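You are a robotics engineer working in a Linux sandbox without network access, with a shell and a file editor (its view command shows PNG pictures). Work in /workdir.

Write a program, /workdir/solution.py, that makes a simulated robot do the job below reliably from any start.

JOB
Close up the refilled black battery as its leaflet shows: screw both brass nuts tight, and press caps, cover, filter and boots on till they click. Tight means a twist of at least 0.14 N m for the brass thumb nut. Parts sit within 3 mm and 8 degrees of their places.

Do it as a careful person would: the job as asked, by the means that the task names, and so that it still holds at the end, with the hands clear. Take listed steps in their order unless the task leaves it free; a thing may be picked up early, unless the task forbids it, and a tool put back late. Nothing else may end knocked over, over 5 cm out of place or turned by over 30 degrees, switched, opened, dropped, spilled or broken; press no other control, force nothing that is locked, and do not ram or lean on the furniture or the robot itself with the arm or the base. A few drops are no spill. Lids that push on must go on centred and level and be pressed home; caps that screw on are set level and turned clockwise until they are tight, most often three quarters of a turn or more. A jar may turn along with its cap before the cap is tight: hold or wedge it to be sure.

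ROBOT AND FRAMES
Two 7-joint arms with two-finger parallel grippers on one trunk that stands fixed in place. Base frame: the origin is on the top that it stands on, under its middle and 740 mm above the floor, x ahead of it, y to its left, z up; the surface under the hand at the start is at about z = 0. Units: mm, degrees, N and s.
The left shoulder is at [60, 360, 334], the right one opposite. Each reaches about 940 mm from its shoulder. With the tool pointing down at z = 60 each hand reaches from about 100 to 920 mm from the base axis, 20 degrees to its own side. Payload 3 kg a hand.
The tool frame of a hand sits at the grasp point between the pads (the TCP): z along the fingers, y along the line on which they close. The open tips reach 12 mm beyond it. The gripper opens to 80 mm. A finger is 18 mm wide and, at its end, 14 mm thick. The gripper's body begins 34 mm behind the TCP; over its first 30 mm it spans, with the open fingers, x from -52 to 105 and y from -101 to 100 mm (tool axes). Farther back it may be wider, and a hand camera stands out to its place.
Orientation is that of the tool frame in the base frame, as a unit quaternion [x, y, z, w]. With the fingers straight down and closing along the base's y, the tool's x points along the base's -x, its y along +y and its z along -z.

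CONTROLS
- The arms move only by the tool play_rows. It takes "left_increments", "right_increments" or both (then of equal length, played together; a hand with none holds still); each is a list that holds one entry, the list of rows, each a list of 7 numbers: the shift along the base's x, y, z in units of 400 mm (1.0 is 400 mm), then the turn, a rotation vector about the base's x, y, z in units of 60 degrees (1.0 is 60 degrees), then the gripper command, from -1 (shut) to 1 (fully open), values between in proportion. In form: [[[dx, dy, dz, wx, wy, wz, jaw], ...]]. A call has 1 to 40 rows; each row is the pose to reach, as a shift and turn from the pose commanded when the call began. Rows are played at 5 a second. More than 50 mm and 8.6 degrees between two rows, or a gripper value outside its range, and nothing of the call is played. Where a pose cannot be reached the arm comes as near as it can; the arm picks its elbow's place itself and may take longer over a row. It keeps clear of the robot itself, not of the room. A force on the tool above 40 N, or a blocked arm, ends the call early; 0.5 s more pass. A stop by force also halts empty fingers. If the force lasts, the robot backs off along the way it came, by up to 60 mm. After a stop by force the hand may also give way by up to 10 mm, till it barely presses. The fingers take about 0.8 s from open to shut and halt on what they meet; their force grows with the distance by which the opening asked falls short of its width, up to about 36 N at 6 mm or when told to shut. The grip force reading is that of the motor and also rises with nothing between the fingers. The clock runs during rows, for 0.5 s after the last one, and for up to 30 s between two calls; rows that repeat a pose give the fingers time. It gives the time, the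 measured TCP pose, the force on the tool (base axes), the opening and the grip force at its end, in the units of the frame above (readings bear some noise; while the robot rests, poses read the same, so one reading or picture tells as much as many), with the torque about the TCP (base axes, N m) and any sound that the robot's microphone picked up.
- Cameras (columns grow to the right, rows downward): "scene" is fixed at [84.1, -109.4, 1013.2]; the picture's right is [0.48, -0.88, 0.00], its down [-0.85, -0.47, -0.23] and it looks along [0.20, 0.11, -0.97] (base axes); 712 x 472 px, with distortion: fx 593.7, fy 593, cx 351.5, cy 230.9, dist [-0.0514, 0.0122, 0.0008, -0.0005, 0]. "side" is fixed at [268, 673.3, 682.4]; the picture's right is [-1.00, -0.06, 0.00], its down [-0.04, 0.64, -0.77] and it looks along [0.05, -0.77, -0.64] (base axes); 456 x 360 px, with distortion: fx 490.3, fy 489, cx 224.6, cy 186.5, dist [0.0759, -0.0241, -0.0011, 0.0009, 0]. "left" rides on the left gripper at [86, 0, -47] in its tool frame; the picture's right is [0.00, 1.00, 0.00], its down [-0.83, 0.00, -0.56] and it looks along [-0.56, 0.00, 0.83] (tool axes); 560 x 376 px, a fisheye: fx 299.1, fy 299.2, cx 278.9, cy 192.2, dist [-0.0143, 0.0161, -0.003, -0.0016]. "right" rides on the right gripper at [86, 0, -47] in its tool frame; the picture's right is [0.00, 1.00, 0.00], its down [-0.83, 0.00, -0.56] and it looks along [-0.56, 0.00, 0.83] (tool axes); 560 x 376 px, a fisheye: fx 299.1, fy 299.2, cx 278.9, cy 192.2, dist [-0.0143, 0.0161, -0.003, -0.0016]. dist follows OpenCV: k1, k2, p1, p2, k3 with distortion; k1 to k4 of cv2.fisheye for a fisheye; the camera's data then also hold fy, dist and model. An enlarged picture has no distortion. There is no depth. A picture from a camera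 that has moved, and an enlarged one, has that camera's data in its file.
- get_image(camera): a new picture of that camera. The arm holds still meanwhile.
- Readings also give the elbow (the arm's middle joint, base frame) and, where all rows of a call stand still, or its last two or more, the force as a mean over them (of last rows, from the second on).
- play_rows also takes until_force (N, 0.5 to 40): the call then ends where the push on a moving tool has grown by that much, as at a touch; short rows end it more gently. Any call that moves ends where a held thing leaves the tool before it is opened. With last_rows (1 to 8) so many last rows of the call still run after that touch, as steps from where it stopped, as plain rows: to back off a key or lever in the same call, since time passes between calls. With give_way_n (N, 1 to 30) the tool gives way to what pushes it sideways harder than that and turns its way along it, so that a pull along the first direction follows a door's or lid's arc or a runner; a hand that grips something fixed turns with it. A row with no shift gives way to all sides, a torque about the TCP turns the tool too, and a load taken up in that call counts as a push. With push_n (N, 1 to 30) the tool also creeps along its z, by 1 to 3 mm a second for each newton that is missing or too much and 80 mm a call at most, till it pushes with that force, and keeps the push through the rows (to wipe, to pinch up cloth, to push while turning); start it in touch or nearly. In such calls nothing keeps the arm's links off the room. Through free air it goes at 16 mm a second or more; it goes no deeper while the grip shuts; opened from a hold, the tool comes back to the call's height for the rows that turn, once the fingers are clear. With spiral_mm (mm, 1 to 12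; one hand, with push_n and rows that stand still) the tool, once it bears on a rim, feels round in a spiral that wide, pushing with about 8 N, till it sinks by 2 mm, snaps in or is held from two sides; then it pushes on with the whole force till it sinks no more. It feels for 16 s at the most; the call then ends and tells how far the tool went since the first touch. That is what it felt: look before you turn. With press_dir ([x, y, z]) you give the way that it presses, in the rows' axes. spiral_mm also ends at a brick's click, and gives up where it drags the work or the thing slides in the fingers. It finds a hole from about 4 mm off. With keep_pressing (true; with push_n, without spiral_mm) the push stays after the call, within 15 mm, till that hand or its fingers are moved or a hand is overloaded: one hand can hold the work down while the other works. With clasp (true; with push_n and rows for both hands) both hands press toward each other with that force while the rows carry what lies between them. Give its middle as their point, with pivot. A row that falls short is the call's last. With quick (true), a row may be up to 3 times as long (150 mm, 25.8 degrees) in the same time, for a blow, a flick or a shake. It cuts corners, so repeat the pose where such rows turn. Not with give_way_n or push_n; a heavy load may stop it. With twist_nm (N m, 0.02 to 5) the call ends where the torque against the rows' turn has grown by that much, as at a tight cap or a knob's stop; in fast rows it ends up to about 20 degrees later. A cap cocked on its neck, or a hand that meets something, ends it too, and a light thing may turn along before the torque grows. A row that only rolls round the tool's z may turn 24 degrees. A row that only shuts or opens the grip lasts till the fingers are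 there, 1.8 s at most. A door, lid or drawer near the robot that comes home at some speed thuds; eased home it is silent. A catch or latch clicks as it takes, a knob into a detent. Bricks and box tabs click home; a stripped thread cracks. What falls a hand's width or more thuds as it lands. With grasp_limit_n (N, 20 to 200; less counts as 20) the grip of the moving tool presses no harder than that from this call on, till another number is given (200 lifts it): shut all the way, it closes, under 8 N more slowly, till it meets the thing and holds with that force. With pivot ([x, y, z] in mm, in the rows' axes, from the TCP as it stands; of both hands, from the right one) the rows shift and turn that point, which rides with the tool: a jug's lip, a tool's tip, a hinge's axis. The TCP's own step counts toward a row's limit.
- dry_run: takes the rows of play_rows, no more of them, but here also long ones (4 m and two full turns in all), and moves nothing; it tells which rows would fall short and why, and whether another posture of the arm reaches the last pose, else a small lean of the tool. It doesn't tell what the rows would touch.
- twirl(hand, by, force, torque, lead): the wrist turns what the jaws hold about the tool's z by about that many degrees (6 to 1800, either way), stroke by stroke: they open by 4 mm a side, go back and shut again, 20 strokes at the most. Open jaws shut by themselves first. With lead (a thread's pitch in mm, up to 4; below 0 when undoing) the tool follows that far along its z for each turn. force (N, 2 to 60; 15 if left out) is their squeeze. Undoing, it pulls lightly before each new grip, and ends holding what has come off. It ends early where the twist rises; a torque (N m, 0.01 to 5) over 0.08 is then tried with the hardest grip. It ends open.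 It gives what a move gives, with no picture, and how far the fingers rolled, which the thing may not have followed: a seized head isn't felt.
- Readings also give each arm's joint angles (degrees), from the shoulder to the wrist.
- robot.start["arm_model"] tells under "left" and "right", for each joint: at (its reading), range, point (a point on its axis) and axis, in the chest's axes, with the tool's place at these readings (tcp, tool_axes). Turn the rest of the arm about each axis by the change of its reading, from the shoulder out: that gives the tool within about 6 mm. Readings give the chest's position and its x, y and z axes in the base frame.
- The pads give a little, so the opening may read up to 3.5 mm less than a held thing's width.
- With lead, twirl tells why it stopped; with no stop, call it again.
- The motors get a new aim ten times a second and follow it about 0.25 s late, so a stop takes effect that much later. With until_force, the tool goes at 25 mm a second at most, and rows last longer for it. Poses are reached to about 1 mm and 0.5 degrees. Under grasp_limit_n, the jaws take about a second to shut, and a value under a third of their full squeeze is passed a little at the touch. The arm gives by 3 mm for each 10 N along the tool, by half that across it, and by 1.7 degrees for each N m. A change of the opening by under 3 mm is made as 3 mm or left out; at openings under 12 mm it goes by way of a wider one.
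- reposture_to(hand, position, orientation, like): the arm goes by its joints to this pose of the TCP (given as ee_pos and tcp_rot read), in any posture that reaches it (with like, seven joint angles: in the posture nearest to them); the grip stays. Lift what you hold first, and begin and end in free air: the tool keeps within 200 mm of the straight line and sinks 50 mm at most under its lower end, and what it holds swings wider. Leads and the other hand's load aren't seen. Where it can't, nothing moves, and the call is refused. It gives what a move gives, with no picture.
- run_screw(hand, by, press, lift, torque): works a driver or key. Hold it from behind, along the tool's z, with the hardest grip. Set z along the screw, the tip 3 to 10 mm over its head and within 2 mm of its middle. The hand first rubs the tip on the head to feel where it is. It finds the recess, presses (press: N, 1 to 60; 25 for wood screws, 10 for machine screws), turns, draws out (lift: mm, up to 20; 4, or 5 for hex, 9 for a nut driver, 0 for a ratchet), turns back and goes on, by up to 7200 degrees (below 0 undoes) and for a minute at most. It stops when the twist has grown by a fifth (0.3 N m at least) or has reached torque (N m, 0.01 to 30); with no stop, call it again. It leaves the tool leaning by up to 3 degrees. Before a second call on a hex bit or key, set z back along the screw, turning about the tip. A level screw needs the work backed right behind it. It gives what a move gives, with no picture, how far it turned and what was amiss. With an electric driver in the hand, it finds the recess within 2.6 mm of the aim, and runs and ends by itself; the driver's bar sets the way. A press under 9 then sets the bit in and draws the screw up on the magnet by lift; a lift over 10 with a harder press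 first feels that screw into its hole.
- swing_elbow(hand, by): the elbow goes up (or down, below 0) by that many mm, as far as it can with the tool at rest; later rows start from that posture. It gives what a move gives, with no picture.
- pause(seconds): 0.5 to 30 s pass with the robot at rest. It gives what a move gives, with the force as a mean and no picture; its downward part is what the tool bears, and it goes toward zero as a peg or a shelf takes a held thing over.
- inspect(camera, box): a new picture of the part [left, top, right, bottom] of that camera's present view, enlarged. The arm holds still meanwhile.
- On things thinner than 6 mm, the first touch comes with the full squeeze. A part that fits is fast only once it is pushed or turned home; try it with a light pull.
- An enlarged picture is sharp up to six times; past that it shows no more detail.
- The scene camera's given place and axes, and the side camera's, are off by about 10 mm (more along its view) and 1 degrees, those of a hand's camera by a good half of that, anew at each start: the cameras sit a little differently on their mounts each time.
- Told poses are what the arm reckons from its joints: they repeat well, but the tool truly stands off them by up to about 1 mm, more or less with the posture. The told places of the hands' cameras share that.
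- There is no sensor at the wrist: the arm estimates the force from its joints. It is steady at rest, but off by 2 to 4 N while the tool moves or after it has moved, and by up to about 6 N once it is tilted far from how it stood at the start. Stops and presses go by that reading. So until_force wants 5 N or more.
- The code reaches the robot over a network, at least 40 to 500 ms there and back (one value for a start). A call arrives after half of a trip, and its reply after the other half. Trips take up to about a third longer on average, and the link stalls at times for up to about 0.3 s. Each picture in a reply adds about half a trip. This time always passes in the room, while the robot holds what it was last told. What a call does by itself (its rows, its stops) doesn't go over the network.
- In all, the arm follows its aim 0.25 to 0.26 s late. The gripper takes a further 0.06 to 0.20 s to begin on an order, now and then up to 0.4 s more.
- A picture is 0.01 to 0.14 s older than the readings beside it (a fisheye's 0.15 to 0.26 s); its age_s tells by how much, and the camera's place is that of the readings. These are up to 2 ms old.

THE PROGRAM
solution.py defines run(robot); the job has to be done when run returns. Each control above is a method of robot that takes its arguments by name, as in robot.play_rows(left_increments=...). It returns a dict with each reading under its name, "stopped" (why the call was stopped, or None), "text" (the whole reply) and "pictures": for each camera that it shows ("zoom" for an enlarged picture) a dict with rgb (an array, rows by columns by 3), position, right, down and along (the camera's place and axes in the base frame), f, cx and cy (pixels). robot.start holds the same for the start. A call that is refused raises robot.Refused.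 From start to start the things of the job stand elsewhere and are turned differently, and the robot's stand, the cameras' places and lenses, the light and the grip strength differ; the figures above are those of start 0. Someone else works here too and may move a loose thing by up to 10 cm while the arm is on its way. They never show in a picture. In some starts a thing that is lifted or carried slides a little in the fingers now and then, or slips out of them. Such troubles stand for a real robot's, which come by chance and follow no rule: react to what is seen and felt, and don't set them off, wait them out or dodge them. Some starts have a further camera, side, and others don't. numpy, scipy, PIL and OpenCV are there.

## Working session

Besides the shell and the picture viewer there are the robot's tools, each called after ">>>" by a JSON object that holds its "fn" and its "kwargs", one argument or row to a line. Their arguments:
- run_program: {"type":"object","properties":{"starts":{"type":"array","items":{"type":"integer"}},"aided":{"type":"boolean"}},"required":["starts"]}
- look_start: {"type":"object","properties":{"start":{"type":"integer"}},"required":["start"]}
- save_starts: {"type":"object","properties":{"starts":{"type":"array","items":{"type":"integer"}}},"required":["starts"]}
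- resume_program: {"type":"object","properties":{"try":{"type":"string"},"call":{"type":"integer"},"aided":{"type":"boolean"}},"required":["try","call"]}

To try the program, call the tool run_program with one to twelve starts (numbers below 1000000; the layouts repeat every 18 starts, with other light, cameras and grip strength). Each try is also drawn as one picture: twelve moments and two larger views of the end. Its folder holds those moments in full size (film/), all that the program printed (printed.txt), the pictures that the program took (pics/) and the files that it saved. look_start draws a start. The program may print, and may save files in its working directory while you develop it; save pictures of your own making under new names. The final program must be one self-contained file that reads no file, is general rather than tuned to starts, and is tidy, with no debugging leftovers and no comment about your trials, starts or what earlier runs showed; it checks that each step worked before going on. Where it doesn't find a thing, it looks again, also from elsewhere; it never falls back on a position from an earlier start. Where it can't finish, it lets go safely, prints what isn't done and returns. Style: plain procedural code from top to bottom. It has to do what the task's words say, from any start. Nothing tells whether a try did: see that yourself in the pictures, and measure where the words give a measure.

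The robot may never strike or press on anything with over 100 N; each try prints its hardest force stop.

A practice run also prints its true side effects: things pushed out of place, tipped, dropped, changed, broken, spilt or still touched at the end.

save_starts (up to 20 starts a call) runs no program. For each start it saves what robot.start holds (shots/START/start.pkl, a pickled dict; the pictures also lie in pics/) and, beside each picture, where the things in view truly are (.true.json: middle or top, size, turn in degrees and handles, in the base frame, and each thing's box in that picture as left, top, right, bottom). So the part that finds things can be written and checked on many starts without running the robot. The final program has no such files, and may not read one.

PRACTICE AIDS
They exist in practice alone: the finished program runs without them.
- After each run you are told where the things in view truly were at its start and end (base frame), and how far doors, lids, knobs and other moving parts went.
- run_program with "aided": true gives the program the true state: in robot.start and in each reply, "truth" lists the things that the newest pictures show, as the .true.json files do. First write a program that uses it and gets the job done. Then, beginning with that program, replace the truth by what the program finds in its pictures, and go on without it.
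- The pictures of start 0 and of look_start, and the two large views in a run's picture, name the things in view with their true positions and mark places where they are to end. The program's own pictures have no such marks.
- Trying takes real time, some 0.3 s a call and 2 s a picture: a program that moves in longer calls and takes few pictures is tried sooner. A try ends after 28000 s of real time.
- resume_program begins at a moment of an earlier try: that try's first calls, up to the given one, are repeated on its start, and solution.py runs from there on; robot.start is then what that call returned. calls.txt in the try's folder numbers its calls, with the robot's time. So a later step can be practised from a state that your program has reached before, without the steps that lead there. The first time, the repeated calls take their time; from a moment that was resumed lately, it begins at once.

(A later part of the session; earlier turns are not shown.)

```bash
cd /workdir && cat src/00_head.py src/10_camera.py src/15_fingers.py src/20_battery.py src/25_parts.py
```

```text
"""Close up the refilled battery in the leaflet's order: caps, cover, filter, spacers, nuts, boots.

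Units are mm, degrees and N. The battery's own frame has x along its length (the red terminal
at -x), y toward the terminal row and z up from the bench.
"""
import itertools

import cv2
import numpy as np
from scipy import ndimage
from scipy.optimize import least_squares
from scipy.spatial.transform import Rotation

HANDS = {"left": 1, "right": -1}
UP = np.array([0.0, 0.0, 1.0])

# Round parts: radius and height.
ROUND = {"cap": (7.0, 11.0), "filter": (8.0, 18.0), "spacer": (7.0, 9.0), "nut": (9.0, 11.0),
         "black boot": (13.0, 29.0), "red boot": (13.0, 29.0)}
BEVEL = {"cap": 1.0, "filter": 0.8, "spacer": 0.0, "nut": 0.4, "black boot": 1.5, "red boot": 1.5}
BORE = {"spacer": 3.8, "nut": 3.1}
MOUTH = {"cap": 5.4, "black boot": 10.1, "red boot": 10.1}  # radius of the opening in the foot
STEM = {"filter": (5.0, 8.0), "nut": (6.0, 3.0)}  # radius and height of a narrower foot
COVER = (73.5, 22.0, 15.0)  # half length, half width, height

# The battery, in its own frame.
CASE = (75.0, 43.5, 80.0)  # half length, half width, height
NECKS = [((i - 2.5) * 23.5, -18.8) for i in range(6)]
STUDS = [(-61.0, 30.25), (61.0, 30.25)]
VENT = (0.0, 31.3)
RIBS = 84.0  # the level of the ribs beside the necks

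# The leaflet's steps: the part, its place, the level of its foot when home, and the level at which it enters.
STEPS = ([("cap", neck, 80.0, 87.0) for neck in NECKS]
         + [("cover", (0.0, -18.8), 80.0, 83.0), ("filter", VENT, 86.0, 94.0)]
         + [("spacer", stud, 93.5, 115.0) for stud in STUDS]
         + [("nut", stud, 102.5, 115.0) for stud in STUDS]
         + [("black boot", STUDS[1], 90.0, 113.5), ("red boot", STUDS[0], 90.0, 113.5)])

TIP = 11.8  # from the TCP to the finger tips
CAMERA = np.array([85.9, 0.0, -46.9])  # in the tool frame
CAMERA_LEAN = 34.25  # of its view toward the fingers


class Setback(Exception):
    """A step did not work out."""


# ---------------------------------------------------------------- geometry and cameras

def turn(axis, degrees):
    return Rotation.from_euler(axis, degrees, degrees=True).as_matrix()


def turn_by(vector):
    return Rotation.from_rotvec(vector, degrees=True).as_matrix()


def unit(v):
    return v / (np.linalg.norm(v, axis=-1, keepdims=True) + 1e-12)


def wrap(angle, period=360.0):
    return (angle + period / 2) % period - period / 2


def apart(a, b):
    return float(np.hypot(a[0] - b[0], a[1] - b[1]))


def lattice(*axes):
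    return np.stack(np.meshgrid(*axes, indexing="ij"), -1).reshape(-1, len(axes)).astype(float)


def mounted(picture, mount):
    """The picture with its camera's true place, given the mount's error in camera axes."""
    told = np.stack([picture["right"], picture["down"], picture["along"]], 1)
    return {**picture, "eye": picture["position"] + told @ mount[:3], "axes": told @ turn_by(mount[3:])}


def fisheye_gain(view, angle):
    return np.polyval([*view["dist"][::-1], 1.0], angle ** 2)


def project(view, points):
    x, y, z = np.moveaxis((np.asarray(points, float) - view["eye"]) @ view["axes"], -1, 0)
    if view.get("model") == "fisheye":
        radius = np.hypot(x, y) + 1e-9
        angle = np.minimum(np.arctan2(radius, z), 1.4)
        scale = angle * fisheye_gain(view, angle) / radius
    else:
        scale = 1 / np.maximum(z, 1.0)
    return np.stack([view["cx"] + view["f"] * scale * x,
                     view["cy"] + view.get("fy", view["f"]) * scale * y], -1)


def on_level(view, pixels, z):
    """Where the rays of an enlarged picture's pixels meet the level z."""
    flat = (np.asarray(pixels, float) - [view["cx"], view["cy"]]) / view["f"]
    rays = np.concatenate([flat, np.ones_like(flat[..., :1])], -1) @ view["axes"].T
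    return view["eye"] + rays * (z - view["eye"][2]) / np.minimum(rays[..., 2:], -1e-3)


def inside(view, pixels, border=3):
    height, width = view["rgb"].shape[:2]
    return np.all((pixels >= border) & (pixels <= [width - 1 - border, height - 1 - border]), -1)


def sample(image, pixels):
    """The nearest pixels' values."""
    columns = np.clip(np.rint(pixels[..., 0]), 0, image.shape[1] - 1).astype(int)
    rows = np.clip(np.rint(pixels[..., 1]), 0, image.shape[0] - 1).astype(int)
    return image[rows, columns]


# ---------------------------------------------------------------- fitting edge models to pictures
# An edge model is an array of rows: a point and the edge's direction there.

def line_edges(start, end, count):
    start, end = np.array(start, float), np.array(end, float)
    points = start + (end - start) * np.linspace(0.12, 0.88, count)[:, None]
    return np.hstack([points, np.tile(unit(end - start), (count, 1))])


def box_edges(x0, x1, y0, y1, z, count):
    corners = [(x0, y0, z), (x1, y0, z), (x1, y1, z), (x0, y1, z)]
    return np.vstack([line_edges(corners[i - 1], corners[i], count) for i in range(4)])


def ring_edges(x, y, z, radius, count):
    angle = np.arange(count) * 2 * np.pi / count
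    cos, sin = np.cos(angle), np.sin(angle)
    return np.stack([x + radius * cos, y + radius * sin, z + 0 * cos, -sin, cos, 0 * cos], 1)


def placed(edges, position, rotation):
    return np.hstack([edges[:, :3] @ rotation.T + position, edges[:, 3:] @ rotation.T])


def edge_pixels(view, edges):
    pixels = project(view, edges[:, :3])
    along = unit(project(view, edges[:, :3] + 0.1 * edges[:, 3:]) - pixels)
    return pixels, along[:, ::-1] * [1, -1]


def seek_edges(view, edges, reach):
    """For each model point: the picture's edge within reach pixels, its normal and its weight."""
    pixels, normals = edge_pixels(view, edges)
    steps = np.arange(-reach - 3, reach + 3.01, 0.25)
    probes = (pixels[:, None] + steps[:, None] * normals[:, None]).astype(np.float32)
    image, along = view["rgb"].astype(np.float32), (normals[:, None, ::-1] * [1, -1]).astype(np.float32)
    colours = np.mean([cv2.remap(image, probes + aside * along, None, cv2.INTER_LINEAR, borderMode=cv2.BORDER_REPLICATE)
                       for aside in (-1.5, -0.5, 0.5, 1.5)], 0)
    slope = 4 * np.linalg.norm(ndimage.gaussian_filter1d(colours, 3, axis=1, order=1), axis=2)
    peaks = (slope >= np.roll(slope, 1, 1)) & (slope > np.roll(slope, -1, 1)) & (np.abs(steps) <= reach)
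    best = np.argmax(slope * peaks * np.exp(-(steps / reach) ** 2), 1)
    strength = (slope * peaks * np.clip(130 / (colours.mean(2) + 20), 1, 2.5))[np.arange(len(best)), best]
    weight = np.clip((strength - 4) / 16, 0, 1) * inside(view, pixels, 5)
    return pixels + steps[best, None] * normals, normals, weight


def fit_edges(model, guess, spread, reaches):
    """Fit the parameters of model(parameters) -> [(view, edges), ...] with a shrinking search reach.

    Gives the parameters and the share of the points in view that lie on an edge of the picture.
    """
    guess = values = np.array(guess, float)
    for reach in reaches:
        found = [seek_edges(view, edges, reach) for view, edges in model(values)]

        def misses(trial):
            return np.concatenate([np.sum((project(view, edges[:, :3]) - at) * normals, 1)
                                   for (view, edges), (at, normals, _) in zip(model(trial), found)])

        strength = weight = np.concatenate([item[2] for item in found])
        for _ in range(3):
            values = least_squares(lambda v: np.r_[misses(v) * weight, (v - guess) / spread], values,
                                   method="lm", max_nfev=3 * len(guess) + 3).x
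            weight = strength / np.sqrt(1 + (misses(values) / (0.2 * reach)) ** 2)
    shown = sum(inside(view, project(view, edges[:, :3]), 5).sum() for view, edges in model(values))
    hits = (np.abs(misses(values)) < 0.5 * reaches[-1]) & (strength > 0.15)
    return values, hits.sum() / max(shown, 0.5 * len(hits))


def best_shift(view, edges, shifts, blur):
    """The shift of an edge model, out of the given ones, that lays it best on the picture's edges."""
    image = cv2.GaussianBlur(view["rgb"].astype(np.float32), (0, 0), blur)
    down, right = np.gradient(image, axis=(0, 1))
    tensor = np.stack([(right * right - down * down).sum(2), 2 * (right * down).sum(2)], -1)
    tensor /= np.linalg.norm(tensor, axis=2, keepdims=True) + (14 / blur) ** 2
    across, up = edge_pixels(view, edges)[1].T
    wanted = np.stack([across * across - up * up, 2 * across * up], -1)
    scores = []
    for some in np.array_split(shifts, 1 + len(shifts) // 2000):
        pixels = project(view, edges[:, :3] + some[:, None])
        scores.append(np.mean(np.sum(sample(tensor, pixels) * wanted, -1) * inside(view, pixels), 1))
    scores = np.concatenate(scores)
    return shifts[np.argmax(scores)], scores.max()


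def tones(rgb):
    """Log brightness, greenness and warmth."""
    red, green, blue = np.moveaxis(np.log(np.asarray(rgb, np.float32) + 8), -1, 0)
    return (red + green + blue) / 3, green - (red + blue) / 2, red - blue


def is_red(rgb):
    _, green, warm = tones(rgb)
    return (green < -0.13) & (warm > 0.35)


# ---------------------------------------------------------------- a hand camera's mount, from its fingers

# Edges of one fully open finger in the tool frame.
FINGER_LINES = np.array([
    (8.75, 49.41, 8.49, 8.60, 49.50, -5.51), (6.26, 40.55, 11.42, 6.93, 48.54, 11.10),
    (9.04, 54.00, 8.00, 8.83, 54.26, -5.48), (8.99, 48.04, -5.99, -9.01, 47.92, -6.07),
    (-8.77, 40.01, -5.49, -8.93, 48.00, -5.63), (8.74, 55.61, -5.86, 9.39, 60.41, -14.07),
    (-8.89, 47.91, -6.12, -9.85, 52.87, -14.37), (-8.79, 40.01, -5.49, -8.71, 39.91, 0.01),
    (9.04, 47.85, -6.10, 9.72, 54.51, -17.24)])


def from_tool(view):
    """The same view, with its camera's place given in the tool frame."""
    rotation = np.stack([-np.array(view["down"]), view["right"], view["along"]], 1) @ turn("y", CAMERA_LEAN)
    return {**view, "eye": (view["eye"] - view["position"]) @ rotation + CAMERA, "axes": rotation.T @ view["axes"]}


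def fit_mount(whole, close_ups):
    """The mount's error, from the whole picture and one close-up of each open finger."""
    fingers = [np.vstack([line_edges(line[:3] * [1, side, 1], line[3:] * [1, side, 1], 10) for line in FINGER_LINES])
               for side in (-1, 1)]
    both, told = np.vstack(fingers), from_tool(mounted(whole, np.zeros(6)))
    span = np.arange(-20, 20.1, 1.0)
    shift = best_shift(told, both[::3], lattice(span, span, span[::2]) @ told["axes"].T, 1.6)[0]
    mount = fit_edges(lambda m: [(from_tool(mounted(whole, m)), both)], np.r_[-shift @ told["axes"], 0, 0, 0],
                      np.repeat([5.0, 0.5], 3), (4, 3, 2))[0]
    return fit_edges(lambda m: [(from_tool(mounted(view, m)), edges) for view, edges in zip(close_ups, fingers)],
                     mount, np.repeat([5.0, 1.0], 3), (7, 5, 3, 3))


# ---------------------------------------------------------------- seeing the battery
# Its pose is x, y, z and heading.

def on_battery(pose, points):
    return np.asarray(points, float) @ turn("z", pose[3]).T + pose[:3]


def battery_edges():
    edges = [line_edges((-74.8, -43.2, 79.5), (74.8, -43.2, 79.5), 20),
             box_edges(-39.7, 39.7, 19.35, 43.55, 94.1, 8), ring_edges(*VENT, 94.1, 5.7, 20),
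             box_edges(24.9, 33.45, 32.5, 36.6, 94.1, 5)]
    edges += [ring_edges(x, y, 87.05, 2.88, 12) for x, y in NECKS]
    for side, stud in zip((-1, 1), STUDS):
        edges += [line_edges((side * 74.8, -43.2, 79.5), (side * 74.8, 15, 79.5), 10),
                  box_edges(side * 47.9, side * 74.35, 16.8, 43.6, 89.5, 6),
                  ring_edges(*stud, 93.4, 8.45, 20), ring_edges(*stud, 115.0, 2.05, 8)]
    arm = np.vstack([line_edges((1.8, -1.08, 0), (4.4, -1.08, 0), 3), line_edges((4.7, -0.4, 0), (4.7, 0.4, 0), 2),
                     line_edges((4.4, 1.08, 0), (1.8, 1.08, 0), 3)])
    edges += [placed(arm, (-29.55, 32.05, 94.1), turn("z", angle)) for angle in (0, 90, 180, 270)]
    return np.vstack(edges)


def battery_guesses(view):
    """Poses that put the red terminal on a red patch and the white + and - signs on bright marks."""
    rgb = cv2.GaussianBlur(view["rgb"], (0, 0), 1.0)
    bright = tones(rgb)[0]
    signs = np.array([(-29.5, 32, 94), (29.2, 34.5, 94)]) - [*STUDS[0], 90]
    around = np.array([(4.5, 5.5, 0), (4.5, -5.5, 0), (-4.5, 5.5, 0), (-4.5, -5.5, 0)])
    headings = np.arange(0.0, 360.0, 1.0)
    turns = np.array([turn("z", heading) for heading in headings])
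    shifts = lattice(range(-6, 7, 2), range(-6, 7, 2), [0])
    guesses = []
    for outline in cv2.findContours(is_red(rgb).astype(np.uint8), cv2.RETR_EXTERNAL, cv2.CHAIN_APPROX_SIMPLE)[0]:
        middle, sides, _ = cv2.minAreaRect(on_level(view, outline[:, 0], 90)[:, :2].astype(np.float32))
        if min(sides) < 20 or max(sides) > 45:
            continue

        def probe(point):
            return sample(bright, project(view, [*middle, 90] + shifts[:, None] + turns @ point))

        marks = [probe(sign) - np.max([probe(sign + step) for step in around], 0) for sign in signs]
        score = np.min(marks, 0) + 0.3 * np.sum(marks, 0)
        i, j = np.unravel_index(np.argmax(score), score.shape)
        if score[i, j] > 0.1:
            guesses.append(np.r_[[*middle, 0] + shifts[i] - turns[j] @ [*STUDS[0], 0], headings[j]])
    return guesses


def fit_battery(view, guess, edges):
    """The battery's pose near the guess, and how well the picture bears it out."""
    pixel = np.linalg.norm(on_battery(guess, (0, 0, 90)) - view["eye"]) / view["f"]
    shifts = lattice(np.arange(-4, 4.1), np.arange(-4, 4.1), [0])
    tries = [(*best_shift(view, placed(edges, guess[:3], turn("z", heading)), shifts, max(1.0, 0.6 / pixel)), heading)
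             for heading in guess[3] + np.arange(-3, 3.1)]
    shift, _, heading = max(tries, key=lambda item: item[1])
    return fit_edges(lambda pose: [(view, placed(edges, pose[:3], turn("z", pose[3])))],
                     np.r_[guess[:3] + shift, heading], 3.0, (4, 3, 2, 2))


def battery_blocks(fitted):
    """The battery and the parts on it as upright blocks: x, y, half length, half width (0 if round), top."""
    blocks = [(0, 0, *CASE), (0, 31.5, 40, 12, 94)]
    for x, y in STUDS:
        blocks += [(x, y, 13.3, 13.3, 89.5), (x, y, 8.5, 0, 93.4), (x, y, 3, 0, 115)]
    for kind, (x, y), home, _ in fitted:
        length, width, height = COVER if kind == "cover" else (ROUND[kind][0], 0, ROUND[kind][1])
        blocks.append((x, y, length, width, home + height))
    return blocks + [(x, y, 4.5, 0, 87) for x, y in NECKS]


def open_battery_edges(view, pose, fitted):
    """The battery's edges that neither it nor the parts on it hide from this camera."""
    edges = battery_edges()
    eye = (view["eye"] - pose[:3]) @ turn("z", pose[3])
    rays = edges[:, None, :3] + unit(eye - edges[:, :3])[:, None] * np.arange(2.0, 70.0, 1.5)[:, None]
    hidden = np.zeros(rays.shape[:2], bool)
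    for x, y, length, width, top in battery_blocks(fitted):
        dx, dy = np.abs(rays[..., 0] - x), np.abs(rays[..., 1] - y)
        hidden |= ((dx < length) & (dy < width) if width else np.hypot(dx, dy) < length + 0.7) & (rays[..., 2] < top)
    return edges[~hidden.any(1)]


# ---------------------------------------------------------------- seeing loose parts on the bench

def against_bench(view):
    """The picture's tones, less those of the green mat."""
    if "tones" not in view:
        tone = np.stack(tones(cv2.GaussianBlur(view["rgb"].astype(np.float32), (0, 0), 1.0)), -1)
        greenish = (tone[..., 1] > 0.04) & (tone[..., 1] < 0.2) & (np.abs(tone[..., 2]) < 0.4) & (tone[..., 0] > 3.9)
        mat = tone[greenish] if greenish.sum() > 200 else tone.reshape(-1, 3)
        mat = mat[mat[:, 0] >= np.percentile(mat[:, 0], 80) - 0.6]
        view["tones"] = tone - np.median(mat, 0)
    return view["tones"]


def disc(radius):
    return cv2.getStructuringElement(cv2.MORPH_ELLIPSE, (2 * round(radius) + 1,) * 2)


def large_patches(mask, pixels):
    _, labels, stats, _ = cv2.connectedComponentsWithStats(mask.astype(np.uint8), connectivity=4)
    return mask & (stats[:, cv2.CC_STAT_AREA] >= pixels)[labels]


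def bench_mask(view):
    """The pixels that show the bare mat or its yellow lines."""
    if "bench" not in view:
        light, green, warm = np.moveaxis(against_bench(view), -1, 0)
        mat = (green > -0.036) & (green < 0.08) & (np.abs(warm) < 0.2) & (light > -0.62)
        yellow = (green > 0.1) & (warm > 0.45) & (light > -0.8)
        _, labels, stats, _ = cv2.connectedComponentsWithStats(yellow.astype(np.uint8))
        scale = view["f"] / view["eye"][2]
        stripe = yellow & (np.hypot(stats[:, 2], stats[:, 3]) > 60 * scale)[labels]
        fringe = ndimage.binary_dilation(stripe, iterations=3) & (green > 0) & (light > -0.62)
        bores = cv2.morphologyEx(light, cv2.MORPH_BLACKHAT, disc(5 * scale)) > 0.35
        bores &= cv2.erode(cv2.morphologyEx(yellow.astype(np.uint8), cv2.MORPH_CLOSE, disc(5 * scale)), disc(4 * scale)) > 0
        nuts = cv2.dilate(bores.astype(np.uint8), disc(6 * scale)) > 0
        view["bench"] = large_patches(ndimage.binary_opening((mat | stripe | fringe) & ~nuts, iterations=2), 500)
    return view["bench"]


def cylinder_edges(view, foot, axis, radius, low, high, bevel=0.0):
    """What a camera sees of a cylinder: the rim that faces it, its flanks and the other rim's outline."""
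    if (view["eye"] - foot) @ axis < (low + high) / 2:
        axis, low, high = -axis, -high, -low
    side = unit(np.cross(axis, view["eye"] - foot))
    front = np.cross(side, axis)
    graze = np.arccos(min(1.0, radius / max((view["eye"] - foot) @ front, 1e-6)))
    angle = np.linspace(-1, 1, 12) * max(graze, 1.0)
    cos, sin = np.cos(angle), np.sin(angle)
    near_arc = np.stack([radius * cos, radius * sin, 0 * cos, -sin, cos, 0 * cos], 1)
    edges = [ring_edges(0, 0, high, radius - bevel, 24), placed(near_arc, low * UP, np.eye(3))]
    if bevel and unit(view["eye"] - foot) @ axis > 0.77:
        edges.append(placed(near_arc, (high - bevel) * UP, turn("z", 180)))
    edges += [line_edges((radius * cos[end], radius * sin[end], low), (radius * cos[end], radius * sin[end], high), 4)
              for end in (0, -1)]
    return placed(np.vstack(edges), foot, np.stack([front, side, axis], 1))


def part_edges(view, kind, foot, axis=UP):
    radius, height = ROUND[kind]
    facing = unit(view["eye"] - foot) @ axis
    edges = [cylinder_edges(view, foot, axis, radius, STEM.get(kind, (0, 0))[1], height, BEVEL[kind] * (facing > 0))]
    if (kind in BORE and abs(facing) > 0.3) or (kind in MOUTH and facing < -0.3):
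        edges.append(cylinder_edges(view, foot, axis, {**BORE, **MOUTH}[kind], 0.0, height)[:24])
    if kind in STEM and facing < 0.2:
        edges.append(cylinder_edges(view, foot, axis, STEM[kind][0], 0.0, STEM[kind][1])[24 * (facing > 0):])
    return np.vstack(edges)


def resting(thing):
    """The foot and the axis of a round part that stands (lean 0), lies (90) or stands on its head (180)."""
    axis = turn("z", thing.get("heading", 0)) @ turn("y", -thing.get("lean", 0)) @ UP
    middle = np.array([*thing["at"], thing.get("level", 0) + thing_block(thing)[2] / 2])
    return middle - ROUND[thing["kind"]][1] / 2 * axis, axis


def kinds_of_colour(tone):
    light, green, warm = tone
    if green < -0.25 and warm > 0.4:
        return ["red boot"]
    if warm > 0.45:
        return ["nut"]
    return ["cap", "black boot"] * bool(light < -0.25) + ["spacer"] * bool(light > -0.9) + ["filter"] * bool(light > -0.3)


def top_matches(view, kind, foot):
    """Whether the top face has this kind's colour, and a bore only if the kind has one."""
    radius, height = ROUND[kind]

    def tone(distance):
        return np.median(sample(against_bench(view), project(view, foot + ring_edges(0, 0, height, distance, 16)[:, :3])), 0)

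    face, middle = tone(0.76 * radius), tone(1.3)
    pierced = abs(middle[0] - face[0]) > 0.16
    return kind in kinds_of_colour(face) and pierced == (kind in BORE)


def fit_along(view, edges, directions, spans):
    """Move an edge model along two directions, within the spans, onto the picture's edges: the shift and its score."""
    pixel = np.linalg.norm(view["eye"] - edges[:, :3].mean(0)) / view["f"]
    step = max(max(spans) / 12, pixel)
    blur = max(1.0, 0.6 * step / pixel)
    shift = best_shift(view, edges, lattice(*(np.arange(-span, span + 0.01, step) for span in spans)) @ directions, blur)[0]
    last = np.clip(0.8 / pixel, 2.4, 6.0)
    rest, score = fit_edges(lambda v: [(view, edges + [*(shift + v @ directions), 0, 0, 0])], [0, 0], 5.0, (last + 1.5 * blur, last))
    return shift + rest @ directions, score


def fit_resting(view, thing, search):
    """The round part, moved to where the picture shows it, with the score of the fit."""
    shift, score = fit_along(view, part_edges(view, thing["kind"], *resting(thing)), np.eye(3)[:2], (search, search))
    thing = {**thing, "at": thing["at"] + shift[:2], "score": score}
    if thing.get("lean") == 90:
        edges = part_edges(view, thing["kind"], *resting(thing)) - [*thing["at"], 0, 0, 0, 0]
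        values, score = fit_edges(lambda v: [(view, placed(edges, [*v[:2], 0], turn("z", v[2])))], [*thing["at"], 0], 10.0, (10, 7, 5))
        thing.update(at=values[:2], heading=thing["heading"] + values[2], score=score)
    return thing


def hollowness(view, thing):
    """From -1 to 1: whether a standing cap or boot, seen from above, shows a bright rim round a darker mouth."""
    if thing["kind"] not in MOUTH or apart(thing["at"], view["eye"]) > 0.7 * view["eye"][2]:
        return 0.0
    (radius, height), mouth = ROUND[thing["kind"]], MOUTH[thing["kind"]]
    rim, within = (sample(against_bench(view)[..., 0], project(view, ring_edges(*thing["at"], height, distance, 24)[:, :3]))
                   for distance in ((radius + mouth) / 2, 0.85 * mouth))
    return np.clip((np.median(rim - within) - 0.4) / 0.2, -1, 1)


def all_poses(kind, at, heading=0.0):
    """The ways in which a round part can rest. Only a spacer has two like ends."""
    standing, lying = ((0,), range(-90, 90, 10)) if kind == "spacer" else ((0, 180), range(-180, 180, 10))
    return [{"kind": kind, "at": at, "lean": lean, "heading": heading + turned}
            for lean, turned in [(lean, 0) for lean in standing] + [(90, turned) for turned in lying]]


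def best_pose(view, poses, expected):
    """Of several ways in which a part may rest, the one with most edges found and fewest missed."""
    def evidence(fit):
        foot, axis = resting(fit)
        return (len(part_edges(view, fit["kind"], foot, axis)) * (2 * fit["score"] - 1)
                + 5 * axis @ expected - 50 * max(0, hollowness(view, fit) * axis[2]))

    return max((fit_resting(view, pose, 8.0) for pose in poses), key=evidence)


def blobs(view, mask):
    """The small patches of a mask in an enlarged picture: their middles and sides on the bench, and their tones."""
    mask = mask.astype(np.uint8)
    for outline in cv2.findContours(mask, cv2.RETR_LIST, cv2.CHAIN_APPROX_NONE)[0]:
        if len(outline) > 12 and inside(view, outline[:, 0], 3).all() and cv2.contourArea(outline, oriented=True) < 0:
            middle, sides, _ = cv2.minAreaRect(on_level(view, outline[:, 0], 7)[:, :2].astype(np.float32))
            if min(sides) > 3.5 and max(sides) < 55:
                filled = cv2.drawContours(np.zeros_like(mask), [outline], -1, 1, -1) > 0
                yield np.array(middle), sides, np.median(against_bench(view)[filled], 0)


def find_round_parts(view):
    """Upright parts, and small things of no known upright shape (kind None), in an enlarged picture."""
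    found = []
    for middle, sides, tone in blobs(view, ndimage.binary_opening(~bench_mask(view), iterations=2)):
        fits = []
        for kind, (radius, _) in ROUND.items():
            if (kind in BORE and min(sides) < 28) or (kind in kinds_of_colour(tone) and -5 < min(sides) - 2 * radius < 12):
                fit = fit_resting(view, {"kind": kind, "at": middle}, 9.0)
                if fit["score"] > 0.6 and top_matches(view, kind, resting(fit)[0]):
                    fits.append(fit)
        if fits:
            found.append(max(fits, key=lambda fit: fit["score"]))
        elif min(sides) > 6:
            found.append({"kind": None, "at": middle, "score": 0.0, "size": max(sides)})
    return found


def cover_edges(view, foot, rotation):
    """The cover's top edges, and the lower edges of the walls that face the camera."""
    length, width, height = COVER
    x, y, _ = (view["eye"] - foot) @ rotation
    facing = np.repeat([x < -length, y < -width, x > length, y > width], 14)
    return placed(np.vstack([box_edges(0.3 - length, length - 0.3, 0.3 - width, width - 0.3, height - 0.3, 14),
                             box_edges(-length, length, -width, width, 0.3, 14)[facing]]), foot, rotation)


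def fit_cover(view, near, heading, level=0.0):
    foot = np.array([near[0], near[1], level])
    edges = cover_edges(view, foot, turn("z", heading))
    span = np.arange(-6, 6.1, 1.0)
    shift = best_shift(view, edges, lattice(span, span, [0]), 2.0)[0]
    edges = edges - [*foot, 0, 0, 0]
    values, score = fit_edges(lambda v: [(view, placed(edges, [v[0], v[1], level], turn("z", v[2])))],
                              [*(foot + shift)[:2], 0], 5.0, (8, 5, 3, 2.5))
    return {"kind": "cover", "at": values[:2], "heading": heading + values[2], "score": score}


def find_cover(view):
    light, green, warm = np.moveaxis(against_bench(view), -1, 0)
    slate = ndimage.binary_opening((green < -0.05) & (warm < -0.03) & (light < 0.45), iterations=3)
    slate = cv2.morphologyEx(slate.astype(np.uint8), cv2.MORPH_OPEN, disc(15 * view["f"] / view["eye"][2]))
    found = []
    for outline in cv2.findContours(slate, cv2.RETR_EXTERNAL, cv2.CHAIN_APPROX_SIMPLE)[0]:
        middle, sides, angle = cv2.minAreaRect(on_level(view, outline[:, 0], COVER[2])[:, :2].astype(np.float32))
        if 38 < min(sides) < 54 and 138 < max(sides) < 158:
            cover = fit_cover(view, middle, angle + 90 * (sides[1] > sides[0]))
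            around = placed(box_edges(-83, 83, -32, 32, 0, 10), [*cover["at"], 0], turn("z", cover["heading"]))
            if cover["score"] > 0.6 and sample(bench_mask(view), project(view, around[:, :3])).mean() > 0.4:
                found.append(cover)
    return found
```

```bash
cd /workdir && cat src/30_room.py src/40_move.py
```

```text
# ---------------------------------------------------------------- room for the hand
# A stance is the tool's x, y, z, its heading and its tilt about the line on which the fingers close.
# At heading 0 and tilt 0 the fingers point down and the camera is on the robot's side of them.

MAP_CORNER, MAP_CELLS, CELL = np.array([-240.0, -800.0]), (520, 860), 2.0
UNSEEN = 280.0  # the height taken for whatever was never seen to be free
HALO = (96, 66)  # half length and width of the ground that the battery hides or shades
MARGINS = {18: 0.0, 10: 1.0, 5: 3.0, 2: 9.0}  # clearance: what it costs to have no more than that

# The trunk and the arms' feet as upright blocks: x, y, half length, half width (0 if round), top.
MAST = (-30, 0, 20, 8, 600)
ROBOT = [(0, 0, 50, 0, 45), (-25, 0, 50, 24, 118), MAST] + [
    block for y in (360, -360) for block in ((55, y, 90, 0, 135), (-15, y, 75, 94, 70), (60, y, 76, 0, 600))]

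# Points in the tool frame (the knuckle first), each with the distance that the robot keeps it from the arms' first axes.
BULK = np.array([(0, 0, -207, 152), (0, 0, -70, 152), (0, 70, -70, 132), (0, -70, -70, 132), (88, 0, -66, 121)], float)


def attitude(stance):
    return turn("z", stance[3]) @ turn("y", 180 + stance[4])


def shoulder(hand):
    return np.array([60.0, 360.0 * HANDS[hand], 334.0])


def bearing(hand, place):
    return float(np.degrees(np.arctan2(place[1] - shoulder(hand)[1], place[0] - shoulder(hand)[0])))


def wrist_heading(hand, place, heading):
    """The same heading, counted in the turn that the last joint can reach."""
    middle = bearing(hand, place) - 45 * HANDS[hand]
    return middle + wrap(heading - middle)


def wrist(hand, stance):
    axis = attitude(stance)[:, 2]
    knuckle = stance[:3] - 207 * axis
    inward = shoulder(hand) + 300 * UP - knuckle
    return knuckle + 88 * unit(inward - (inward @ axis) * axis)


def strain(hand, stance):
    """How awkward a stance is for the arm: about 0 if easy, over 25 if out of reach."""
    points = BULK[:, :3] @ attitude(stance).T + stance[:3]
    gap = np.min(np.hypot(points[:, 0] - shoulder("left")[0], np.abs(points[:, 1]) - shoulder("left")[1]) - BULK[:, 3])
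    near, far = apart(points[0], shoulder(hand)), np.linalg.norm(wrist(hand, stance) - shoulder(hand))
    twist = abs(stance[3] - bearing(hand, stance) + 45 * HANDS[hand])
    toward_mast = max(0, apart(stance, MAST) - apart(points[0], MAST)) * (apart(points[0], MAST) < 200)
    return (np.interp(near, (235, 262, 360), (30, 6, 0)) + np.interp(far, (620, 700, 725), (0, 6, 30))
            + np.interp(gap, (-25, -2, 0, 25), (30, 8, 3, 0)) + twist / 150 + max(0, twist - 125) / 8 + min(toward_mast / 15, 6))


def box_points(xs, ys, zs, step=6.0):
    points = lattice(*(np.linspace(low, high, int(np.ceil((high - low) / step)) + 1) for low, high in (xs, ys, zs)))
    return points[np.any((points == points.min(0)) | (points == points.max(0)), 1)]


def body_points():
    """Points on the gripper's body, its camera and the last link, in the tool frame."""
    camera = box_points((-13, 13), (-22, 22), (-13, 13)) @ turn("y", -34).T + [88, 0, -66]
    strut = box_points((-32, 32), (-6, 6), (-6, 6)) @ turn("y", -20).T + [55, 0, -83]
    link = [ring_edges(0, 0, z, 46, 28)[:, :3] for z in range(-290, -100, 12)]
    return np.vstack([box_points((-24, 26), (-102, 102), (-106, -34), 7), box_points((-52, -28), (-18, 18), (-84, -45)),
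                      box_points((-32, 32), (-102, 102), (-152, -106), 12), camera, strut, *link])


BODY = body_points()
WRIST = 72 * unit(box_points((-1, 1), (-1, 1), (-1, 1), 0.4))


def finger_points(opening):
    one = np.vstack([box_points((-9, 9), (0, 14.3), (-6, TIP), 3.6), box_points((-11, 11), (8, 27), (-34, -16))])
    one = one + [0, opening / 2, 0]
    return np.vstack([one, one * [1, -1, 1]])


def hand_points(hand, stance, fingers):
    return np.vstack([np.vstack([fingers, BODY]) @ attitude(stance).T + stance[:3], WRIST + wrist(hand, stance)])


def map_cells(points):
    return (np.asarray(points, float)[..., 1::-1] - MAP_CORNER[::-1]) / CELL


def footprint(at, heading, length, width):
    """The map's cells under a block, or under a disc if its width is 0."""
    outline = (np.array([(-1, -1, 0), (1, -1, 0), (1, 1, 0), (-1, 1, 0)]) * [length, width, 0] if width
               else ring_edges(0, 0, 0, length, 16)[:, :3])
    cells = map_cells(outline @ turn("z", heading).T + [at[0], at[1], 0])
    return cv2.fillConvexPoly(np.zeros(MAP_CELLS, np.uint8), np.rint(16 * cells).astype(np.int32), 1, shift=4) > 0


def thing_block(thing):
    """Half length, half width (0 if round) and height of a thing as it rests."""
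    if thing["kind"] == "cover":
        return COVER
    radius, height = ROUND.get(thing["kind"]) or (thing["size"] / 2, min(thing["size"], 30))
    return (height / 2, radius, 2 * radius) if thing.get("lean") == 90 else (radius, 0, height)


def plain_bench(view):
    """The bench's pixels, without the mottled things that merely have its colour."""
    light, green, warm = np.moveaxis(against_bench(view), -1, 0)
    grain = np.abs(light - cv2.GaussianBlur(light, (0, 0), 2.5))
    smooth = grain < max(0.028, 5 * np.median(grain))
    lines = ndimage.binary_dilation((green > 0.07) & (warm > 0.3), iterations=4)
    plain = large_patches(cv2.erode((bench_mask(view) & (smooth | lines)).astype(np.uint8), disc(6)) > 0, 600)
    if view.get("model") == "fisheye":
        plain &= light > -0.42
    return (cv2.dilate(plain.astype(np.uint8), disc(9)) > 0) & ndimage.binary_erosion(bench_mask(view))


def carve(job, view):
    """Space through which the bench is seen in two pictures is free."""
    bench = plain_bench(view)
    kept = []
    for points in np.array_split(job["unseen"], 1 + len(job["unseen"]) // 50000):
        pixels = project(view, points[:, :3])
        points[:, 3] += inside(view, pixels) & sample(bench, pixels)
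        kept.append(points[points[:, 3] < 2])
    job["unseen"], job["fixed"] = np.vstack(kept), None
    pixels = project(view, job["ground"])
    light, green, warm = sample(against_bench(view), pixels).T
    job["paper"] += np.where((light > -0.35) & (green < -0.036) & (np.abs(warm) < 0.25), 1, -0.5) * inside(view, pixels)


def run_sums(values, mask):
    """For each cell, the sum of the values along x for as long as the mask has lasted."""
    total = np.cumsum(values, 0)
    return total - np.maximum.accumulate(total * ~mask, 0)


def leaflet_heights(taken, white):
    """The leaflets, wide white sheets at the back of the bench, lean away from the robot. Gives 0 where there is none."""
    taken = ndimage.binary_closing(taken, np.ones((5, 1)), border_value=1)
    depth, rest = (2 * CELL * run_sums(taken[::way], taken[::way])[::way] for way in (1, -1))
    front = (depth + rest > 130) & (depth < 70) & ~np.logical_and.accumulate(taken, 0)
    front &= ndimage.maximum_filter(ndimage.uniform_filter(np.where(white, 1.0, -1.0) * front, (35, 50)), (1, 50)) > 0.08
    hem = taken & (depth <= 16)
    ends = hem & ndimage.maximum_filter(white, (5, 3)) & ndimage.maximum_filter(front & hem, (7, 51))
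    sheets = run_sums(ndimage.binary_propagation(front, mask=front | ends), taken) > 0
    return np.minimum(UNSEEN, 2.0 * ndimage.maximum_filter(depth * sheets, (1, 7))) * sheets


def fixed_heights(job):
    """The height of what stands on the bench, from the space not seen to be free."""
    if job["fixed"] is None:
        solid = np.zeros((MAP_CELLS[0] // 2, MAP_CELLS[1] // 2, int(UNSEEN / 10) + 1), bool)
        solid[tuple(((job["unseen"][:, :3] - [*MAP_CORNER, 0]) // [2 * CELL, 2 * CELL, 10]).astype(int).T)] = True
        heights = 10.0 * np.argmin(solid, 2)
        heights *= large_patches(heights > 0, 12)
        leaflets = leaflet_heights(heights > 0, job["paper"].reshape(heights.shape) > 0)
        heights = np.where(leaflets > 0, leaflets, ndimage.maximum_filter(heights * (leaflets == 0), 3))
        job["fixed"] = np.kron(heights, np.ones((2, 2))).astype(np.float32)
    return job["fixed"]


def height_map(job, without=()):
    """Heights of everything on the bench except the given things."""
    heights = fixed_heights(job).copy()
    pose = job["battery"]
    blocks = [(thing["at"], thing.get("heading", 0), *thing_block(thing), not any(thing is other for other in without))
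              for thing in job["things"]]
    blocks += [((x, y), 0, *size, True) for x, y, *size in ROBOT]
    if pose is not None:
        job["explained"] |= footprint(pose, pose[3], *HALO)
        blocks += [(on_battery(pose, (x, y, 0)), pose[3], *size, True) for x, y, *size in battery_blocks(job["fitted"])]
    for thing in job["things"]:
        length, width, _ = thing_block(thing)
        job["explained"] |= footprint(thing["at"], thing.get("heading", 0), length + 13, width and width + 13) & bool(thing["kind"])
    heights[job["explained"]] = 0
    for at, heading, length, width, top, counted in blocks:
        if counted:
            heights = np.maximum(heights, footprint(at, heading, length - 0.5, width and width - 0.5) * np.float32(top))
    return heights


def padded(heights, margin):
    grown = cv2.dilate(heights, disc(margin / CELL))
    return grown + (grown > 0) * np.float32(margin / 2)


def padded_maps(heights):
    return {margin: padded(heights, margin) for margin in MARGINS}


def overlap(heights, points):
    """How far the points would have to rise to be clear."""
    return float(np.max(sample(heights, map_cells(points)) - points[:, 2]))


def in_sight(heights, stance, point):
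    """Whether a point is in the view of the hand's camera, with nothing between them."""
    across, _, along = (point - stance[:3]) @ attitude(stance) - CAMERA
    return (abs(np.degrees(np.arctan2(-across, along)) - CAMERA_LEAN) < 28
            and overlap(heights, np.linspace(point, stance[:3] + attitude(stance) @ (CAMERA + 8 * UP), 30)[5:]) <= 0)


def crowding(maps, hand, stance, fingers):
    """The cost of the hand's clearance in a stance; infinite if it has none."""
    points = hand_points(hand, stance, fingers)
    if points[len(fingers):, 2].min() < 2.5:
        return np.inf
    return next((cost for margin, cost in MARGINS.items() if overlap(maps[margin], points) <= 0), np.inf)


# ---------------------------------------------------------------- moving

def command(job, control, **arguments):
    reply = getattr(job["robot"], control)(**arguments)
    job["now"].update(reply)
    for line in reply["text"].splitlines():
        if line.startswith("heard:"):
            job["clicks"] += line.count("snap") + line.count("click") - line.count("pop")
    if "hand" in arguments:
        job["aim"][arguments["hand"]] = tool_pose(job, arguments["hand"])[0]
    return reply


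def tool_pose(job, hand):
    return np.array(job["now"][hand + "_ee_pos"], float), Rotation.from_quat(job["now"][hand + "_tcp_rot"]).as_matrix()


def stance_of(job, hand):
    position, rotation = tool_pose(job, hand)
    heading = np.degrees(np.arctan2(-rotation[0, 1], rotation[1, 1]))
    by_joint = bearing(hand, position) + HANDS[hand] * job["now"][hand + "_joint angles"][6]
    tilt = np.degrees(np.arctan2(rotation[2, 0], -rotation[2, 2]))
    return np.array([*position, by_joint + wrap(heading - by_joint), tilt])


def raised(stance, by):
    return stance + [0, 0, by, 0, 0]


def at_level(stance, z):
    return raised(stance, z - stance[2])


def rows_for(job, hand, stances):
    position, rotation = job["aim"][hand], tool_pose(job, hand)[1]
    rows, before = [], np.zeros(3)
    for stance in stances:
        vector = Rotation.from_matrix(attitude(stance) @ rotation.T).as_rotvec(degrees=True)
        before = min((vector + laps * 360 * unit(vector) for laps in (0, -1, 1)), key=lambda v: np.linalg.norm(v - before))
        rows.append([*((stance[:3] - position) / 400).tolist(), *(before / 60).tolist(), job["jaw"][hand] / 40 - 1])
    return rows


def play(job, hand, rows, **options):
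    """Play rows, and keep track of the commanded position, from which the next rows count."""
    reply = command(job, "play_rows", **{hand + "_increments": [rows]}, **options)
    aim = job["aim"][hand] + 400 * np.array(rows[-1][:3])
    off = tool_pose(job, hand)[0] - aim
    job["aim"][hand] = aim + np.where(np.abs(off) < 1.2, 0.2 * any(rows[-1][:3]) * off, off)
    return reply


def stand(job, hand, rows, **options):
    return play(job, hand, [[0.0] * 6 + [job["jaw"][hand] / 40 - 1]] * rows, **options)


def set_jaw(job, hand, opening, **options):
    job["jaw"][hand] = float(opening)
    stand(job, hand, 2, **options)
    return job["now"][hand + "_grip_width"]


def check_hold(job, hand):
    empty = job["now"][hand + "_grip_width"] < 3 or job["now"][hand + "_grip_force"] < 0.4
    if empty and job["held"] and job["held"]["hand"] == hand:
        kind, job["held"] = job["held"]["kind"], None
        job["lost near"] = tool_pose(job, hand)[0][:2]
        raise Setback(f"the {kind} slipped out of the fingers")


def spaced(job, hand, stances, step):
    """The way from the hand's stance through the given ones, in steps that a row can take."""
    fine = [np.r_[job["aim"][hand], stance_of(job, hand)[3:]]]
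    for stance in stances:
        change = stance - fine[-1]
        count = int(np.ceil(max(np.linalg.norm(change[:3]) / step, np.linalg.norm(change[3:]) / 7.6, 1e-6)))
        fine += list(np.linspace(fine[-1], stance, count + 1)[1:])
    return fine[1:]


def follow(job, hand, stances, step=42.0, **options):
    """Move through the stances. Gives True if a touch that was asked for ended the move."""
    fine = spaced(job, hand, stances + 2 * stances[-1:], step)
    while fine:
        here = stance_of(job, hand)
        if np.linalg.norm((fine[0] - here)[:3]) > 49 or np.linalg.norm(wrap((fine[0] - here)[3:])) > 8.4:
            raise Setback("the arm fell short on its way")
        some = list(itertools.takewhile(lambda stance: np.linalg.norm((stance - fine[0])[3:]) < 160, fine[:40]))
        fine = fine[len(some) - 1:] if len(some) < len(fine) else []
        stopped = play(job, hand, rows_for(job, hand, some), **options)["stopped"]
        check_hold(job, hand)
        if stopped and "left the tool" in stopped:  # said of soft parts that are still held
            passed = 1 + np.argmin(np.linalg.norm(some - stance_of(job, hand), axis=1))
            fine = spaced(job, hand, some[passed:] + fine, 1.1 * step)
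        elif stopped and "until_force" in options:
            return True
        elif stopped:
            raise Setback(stopped)
    if np.linalg.norm(stance_of(job, hand)[:3] - stances[-1][:3]) > 12:
        raise Setback("the arm fell short of its aim")
    return False


def in_reach(job, hand, stances):
    fine = spaced(job, hand, stances, 42.0)
    rows = rows_for(job, hand, fine[::-1 - len(fine) // 40][::-1])
    try:
        return "every row is in reach" in command(job, "dry_run", **{hand + "_increments": [rows]})["text"]
    except job["robot"].Refused:
        return False


def route(hand, start, end, heights, load, lowest):
    """Stances that lead round the shoulder, with the hand and its load above the heights: also the last, if need be."""
    share = np.linspace(0, 1, 25)[:, None]
    path = start + (end - start) * share
    ends = np.array([(np.radians(bearing(hand, stance)), apart(stance, shoulder(hand))) for stance in (start, end)])
    angle, radius = (ends[0] + (ends[1] - ends[0]) * share).T
    if min(apart(stance, shoulder(hand)) for stance in path) < min(340, radius.min() - 5):
        path[:, :2] = shoulder(hand)[:2] + radius[:, None] * np.stack([np.cos(angle), np.sin(angle)], 1)
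    levels = ndimage.maximum_filter1d([stance[2] + overlap(heights, hand_points(hand, stance, load)) for stance in path], 9)
    path[:, 2] = np.maximum(levels + 8, np.maximum(path[:, 2], lowest) if lowest else min(start[2], end[2]))
    return list(path[::4]) + [raised(end, max(0, overlap(heights, hand_points(hand, end, load))))]


def load_points(kind):
    """The fingers with a part of this kind in them, or else from shut to open."""
    if not kind:
        return np.vstack([finger_points(opening) for opening in (0, 40, 80)])
    length, width, depth = (115, 23, 20) if kind == "cover" else (15, 14, 30)
    return np.vstack([finger_points(2 * width), box_points((-length, length), (-width, width), (0, depth), 12)])


def way_to(job, hand, stance):
    """An empty hand travels high, and a part is carried no higher than need be."""
    heights, here, kind = height_map(job), stance_of(job, hand), job["held"] and job["held"]["kind"]
    return route(hand, here, stance, padded(heights * (heights <= UNSEEN), 20), load_points(kind),
                 0 if kind or apart(here, stance) < 20 else 148)


def rise(job, hand, level):
    """Go straight up to a level, or as near to it as is in reach."""
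    here = stance_of(job, hand)
    for z in np.arange(level, here[2], -20):
        if in_reach(job, hand, [at_level(here, z)]):
            follow(job, hand, [at_level(here, z)])
            break


def take_posture(job, hand, position, joints):
    """Lead the hand out into free air on its own side, and bring the arm into a known posture if there is a way to it."""
    side, here = HANDS[hand], stance_of(job, hand)
    exits = ([440, 400 * side, 400, 15 * side, 0], [360, 0, 380, here[3], 0], [360, 0, 380, *here[3:]], at_level(here, 300))
    for stance in exits if hand in job["out"] else ():
        way = way_to(job, hand, np.array(stance, float))
        if in_reach(job, hand, way):
            follow(job, hand, way)
            break
    stance = np.array([position[0], side * position[1], position[2], 15 * side, 0], float)
    try:
        command(job, "reposture_to", hand=hand, position=stance[:3].tolist(), like=joints,
                orientation=Rotation.from_matrix(attitude(stance)).as_quat().tolist())
    except job["robot"].Refused:
        follow(job, hand, way_to(job, hand, stance))


def park(job, hand):
    """Take an arm up and away, with the narrow side of its shoulder toward the other arm."""
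    take_posture(job, hand, (506, 480, 706), [-95, 0, 80, 60, 0, 120, 0])
    job["out"].discard(hand)


def limber(job, hand):
    """Bring an arm into an easy posture for work."""
    take_posture(job, hand, (440, 400, 400), [-6, -32, 0, 140, 0, 72, 9])
    job["out"].add(hand)


def take_turn(job, hand):
    """Only one arm works over the bench at a time."""
    for other in job["out"] - {hand}:
        park(job, other)
    if hand not in job["out"]:
        limber(job, hand)


def go_first_reachable(job, options, tries=24):
    """Of options (cost, hand, stances, ...), take the cheapest whose stances are in reach, and go to or over its first."""
    options = sorted((option for option in options if np.isfinite(option[0])), key=lambda option: option[0])[:400]
    failed, limbered = [], set(HANDS) - job["out"]

    def doubt(option):
        likeness = [np.linalg.norm((option[2][-1] - other[2][-1]) / [60, 60, 60, 30, 15])
                    for other in failed + job["doubted"] if other[1] == option[1]]
        return option[0] + 3 * (option[1] not in job["out"]) + 5 * np.sum(np.exp(-np.square(likeness)))

    while options and len(failed) < tries:
        option = options.pop(int(np.argmin([doubt(option) for option in options])))
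        _, hand, stances, *_ = option
        take_turn(job, hand)
        way = way_to(job, hand, stances[0])
        if in_reach(job, hand, way + stances):
            job["chosen"] = [option]
            follow(job, hand, way, 30.0 if job["held"] else 42.0)
            return option
        failed.append(option)
        if hand not in limbered and (len(failed) > 5 or not options):
            limber(job, hand)
            limbered.add(hand)
            options, failed = options + failed, []
    return None
```

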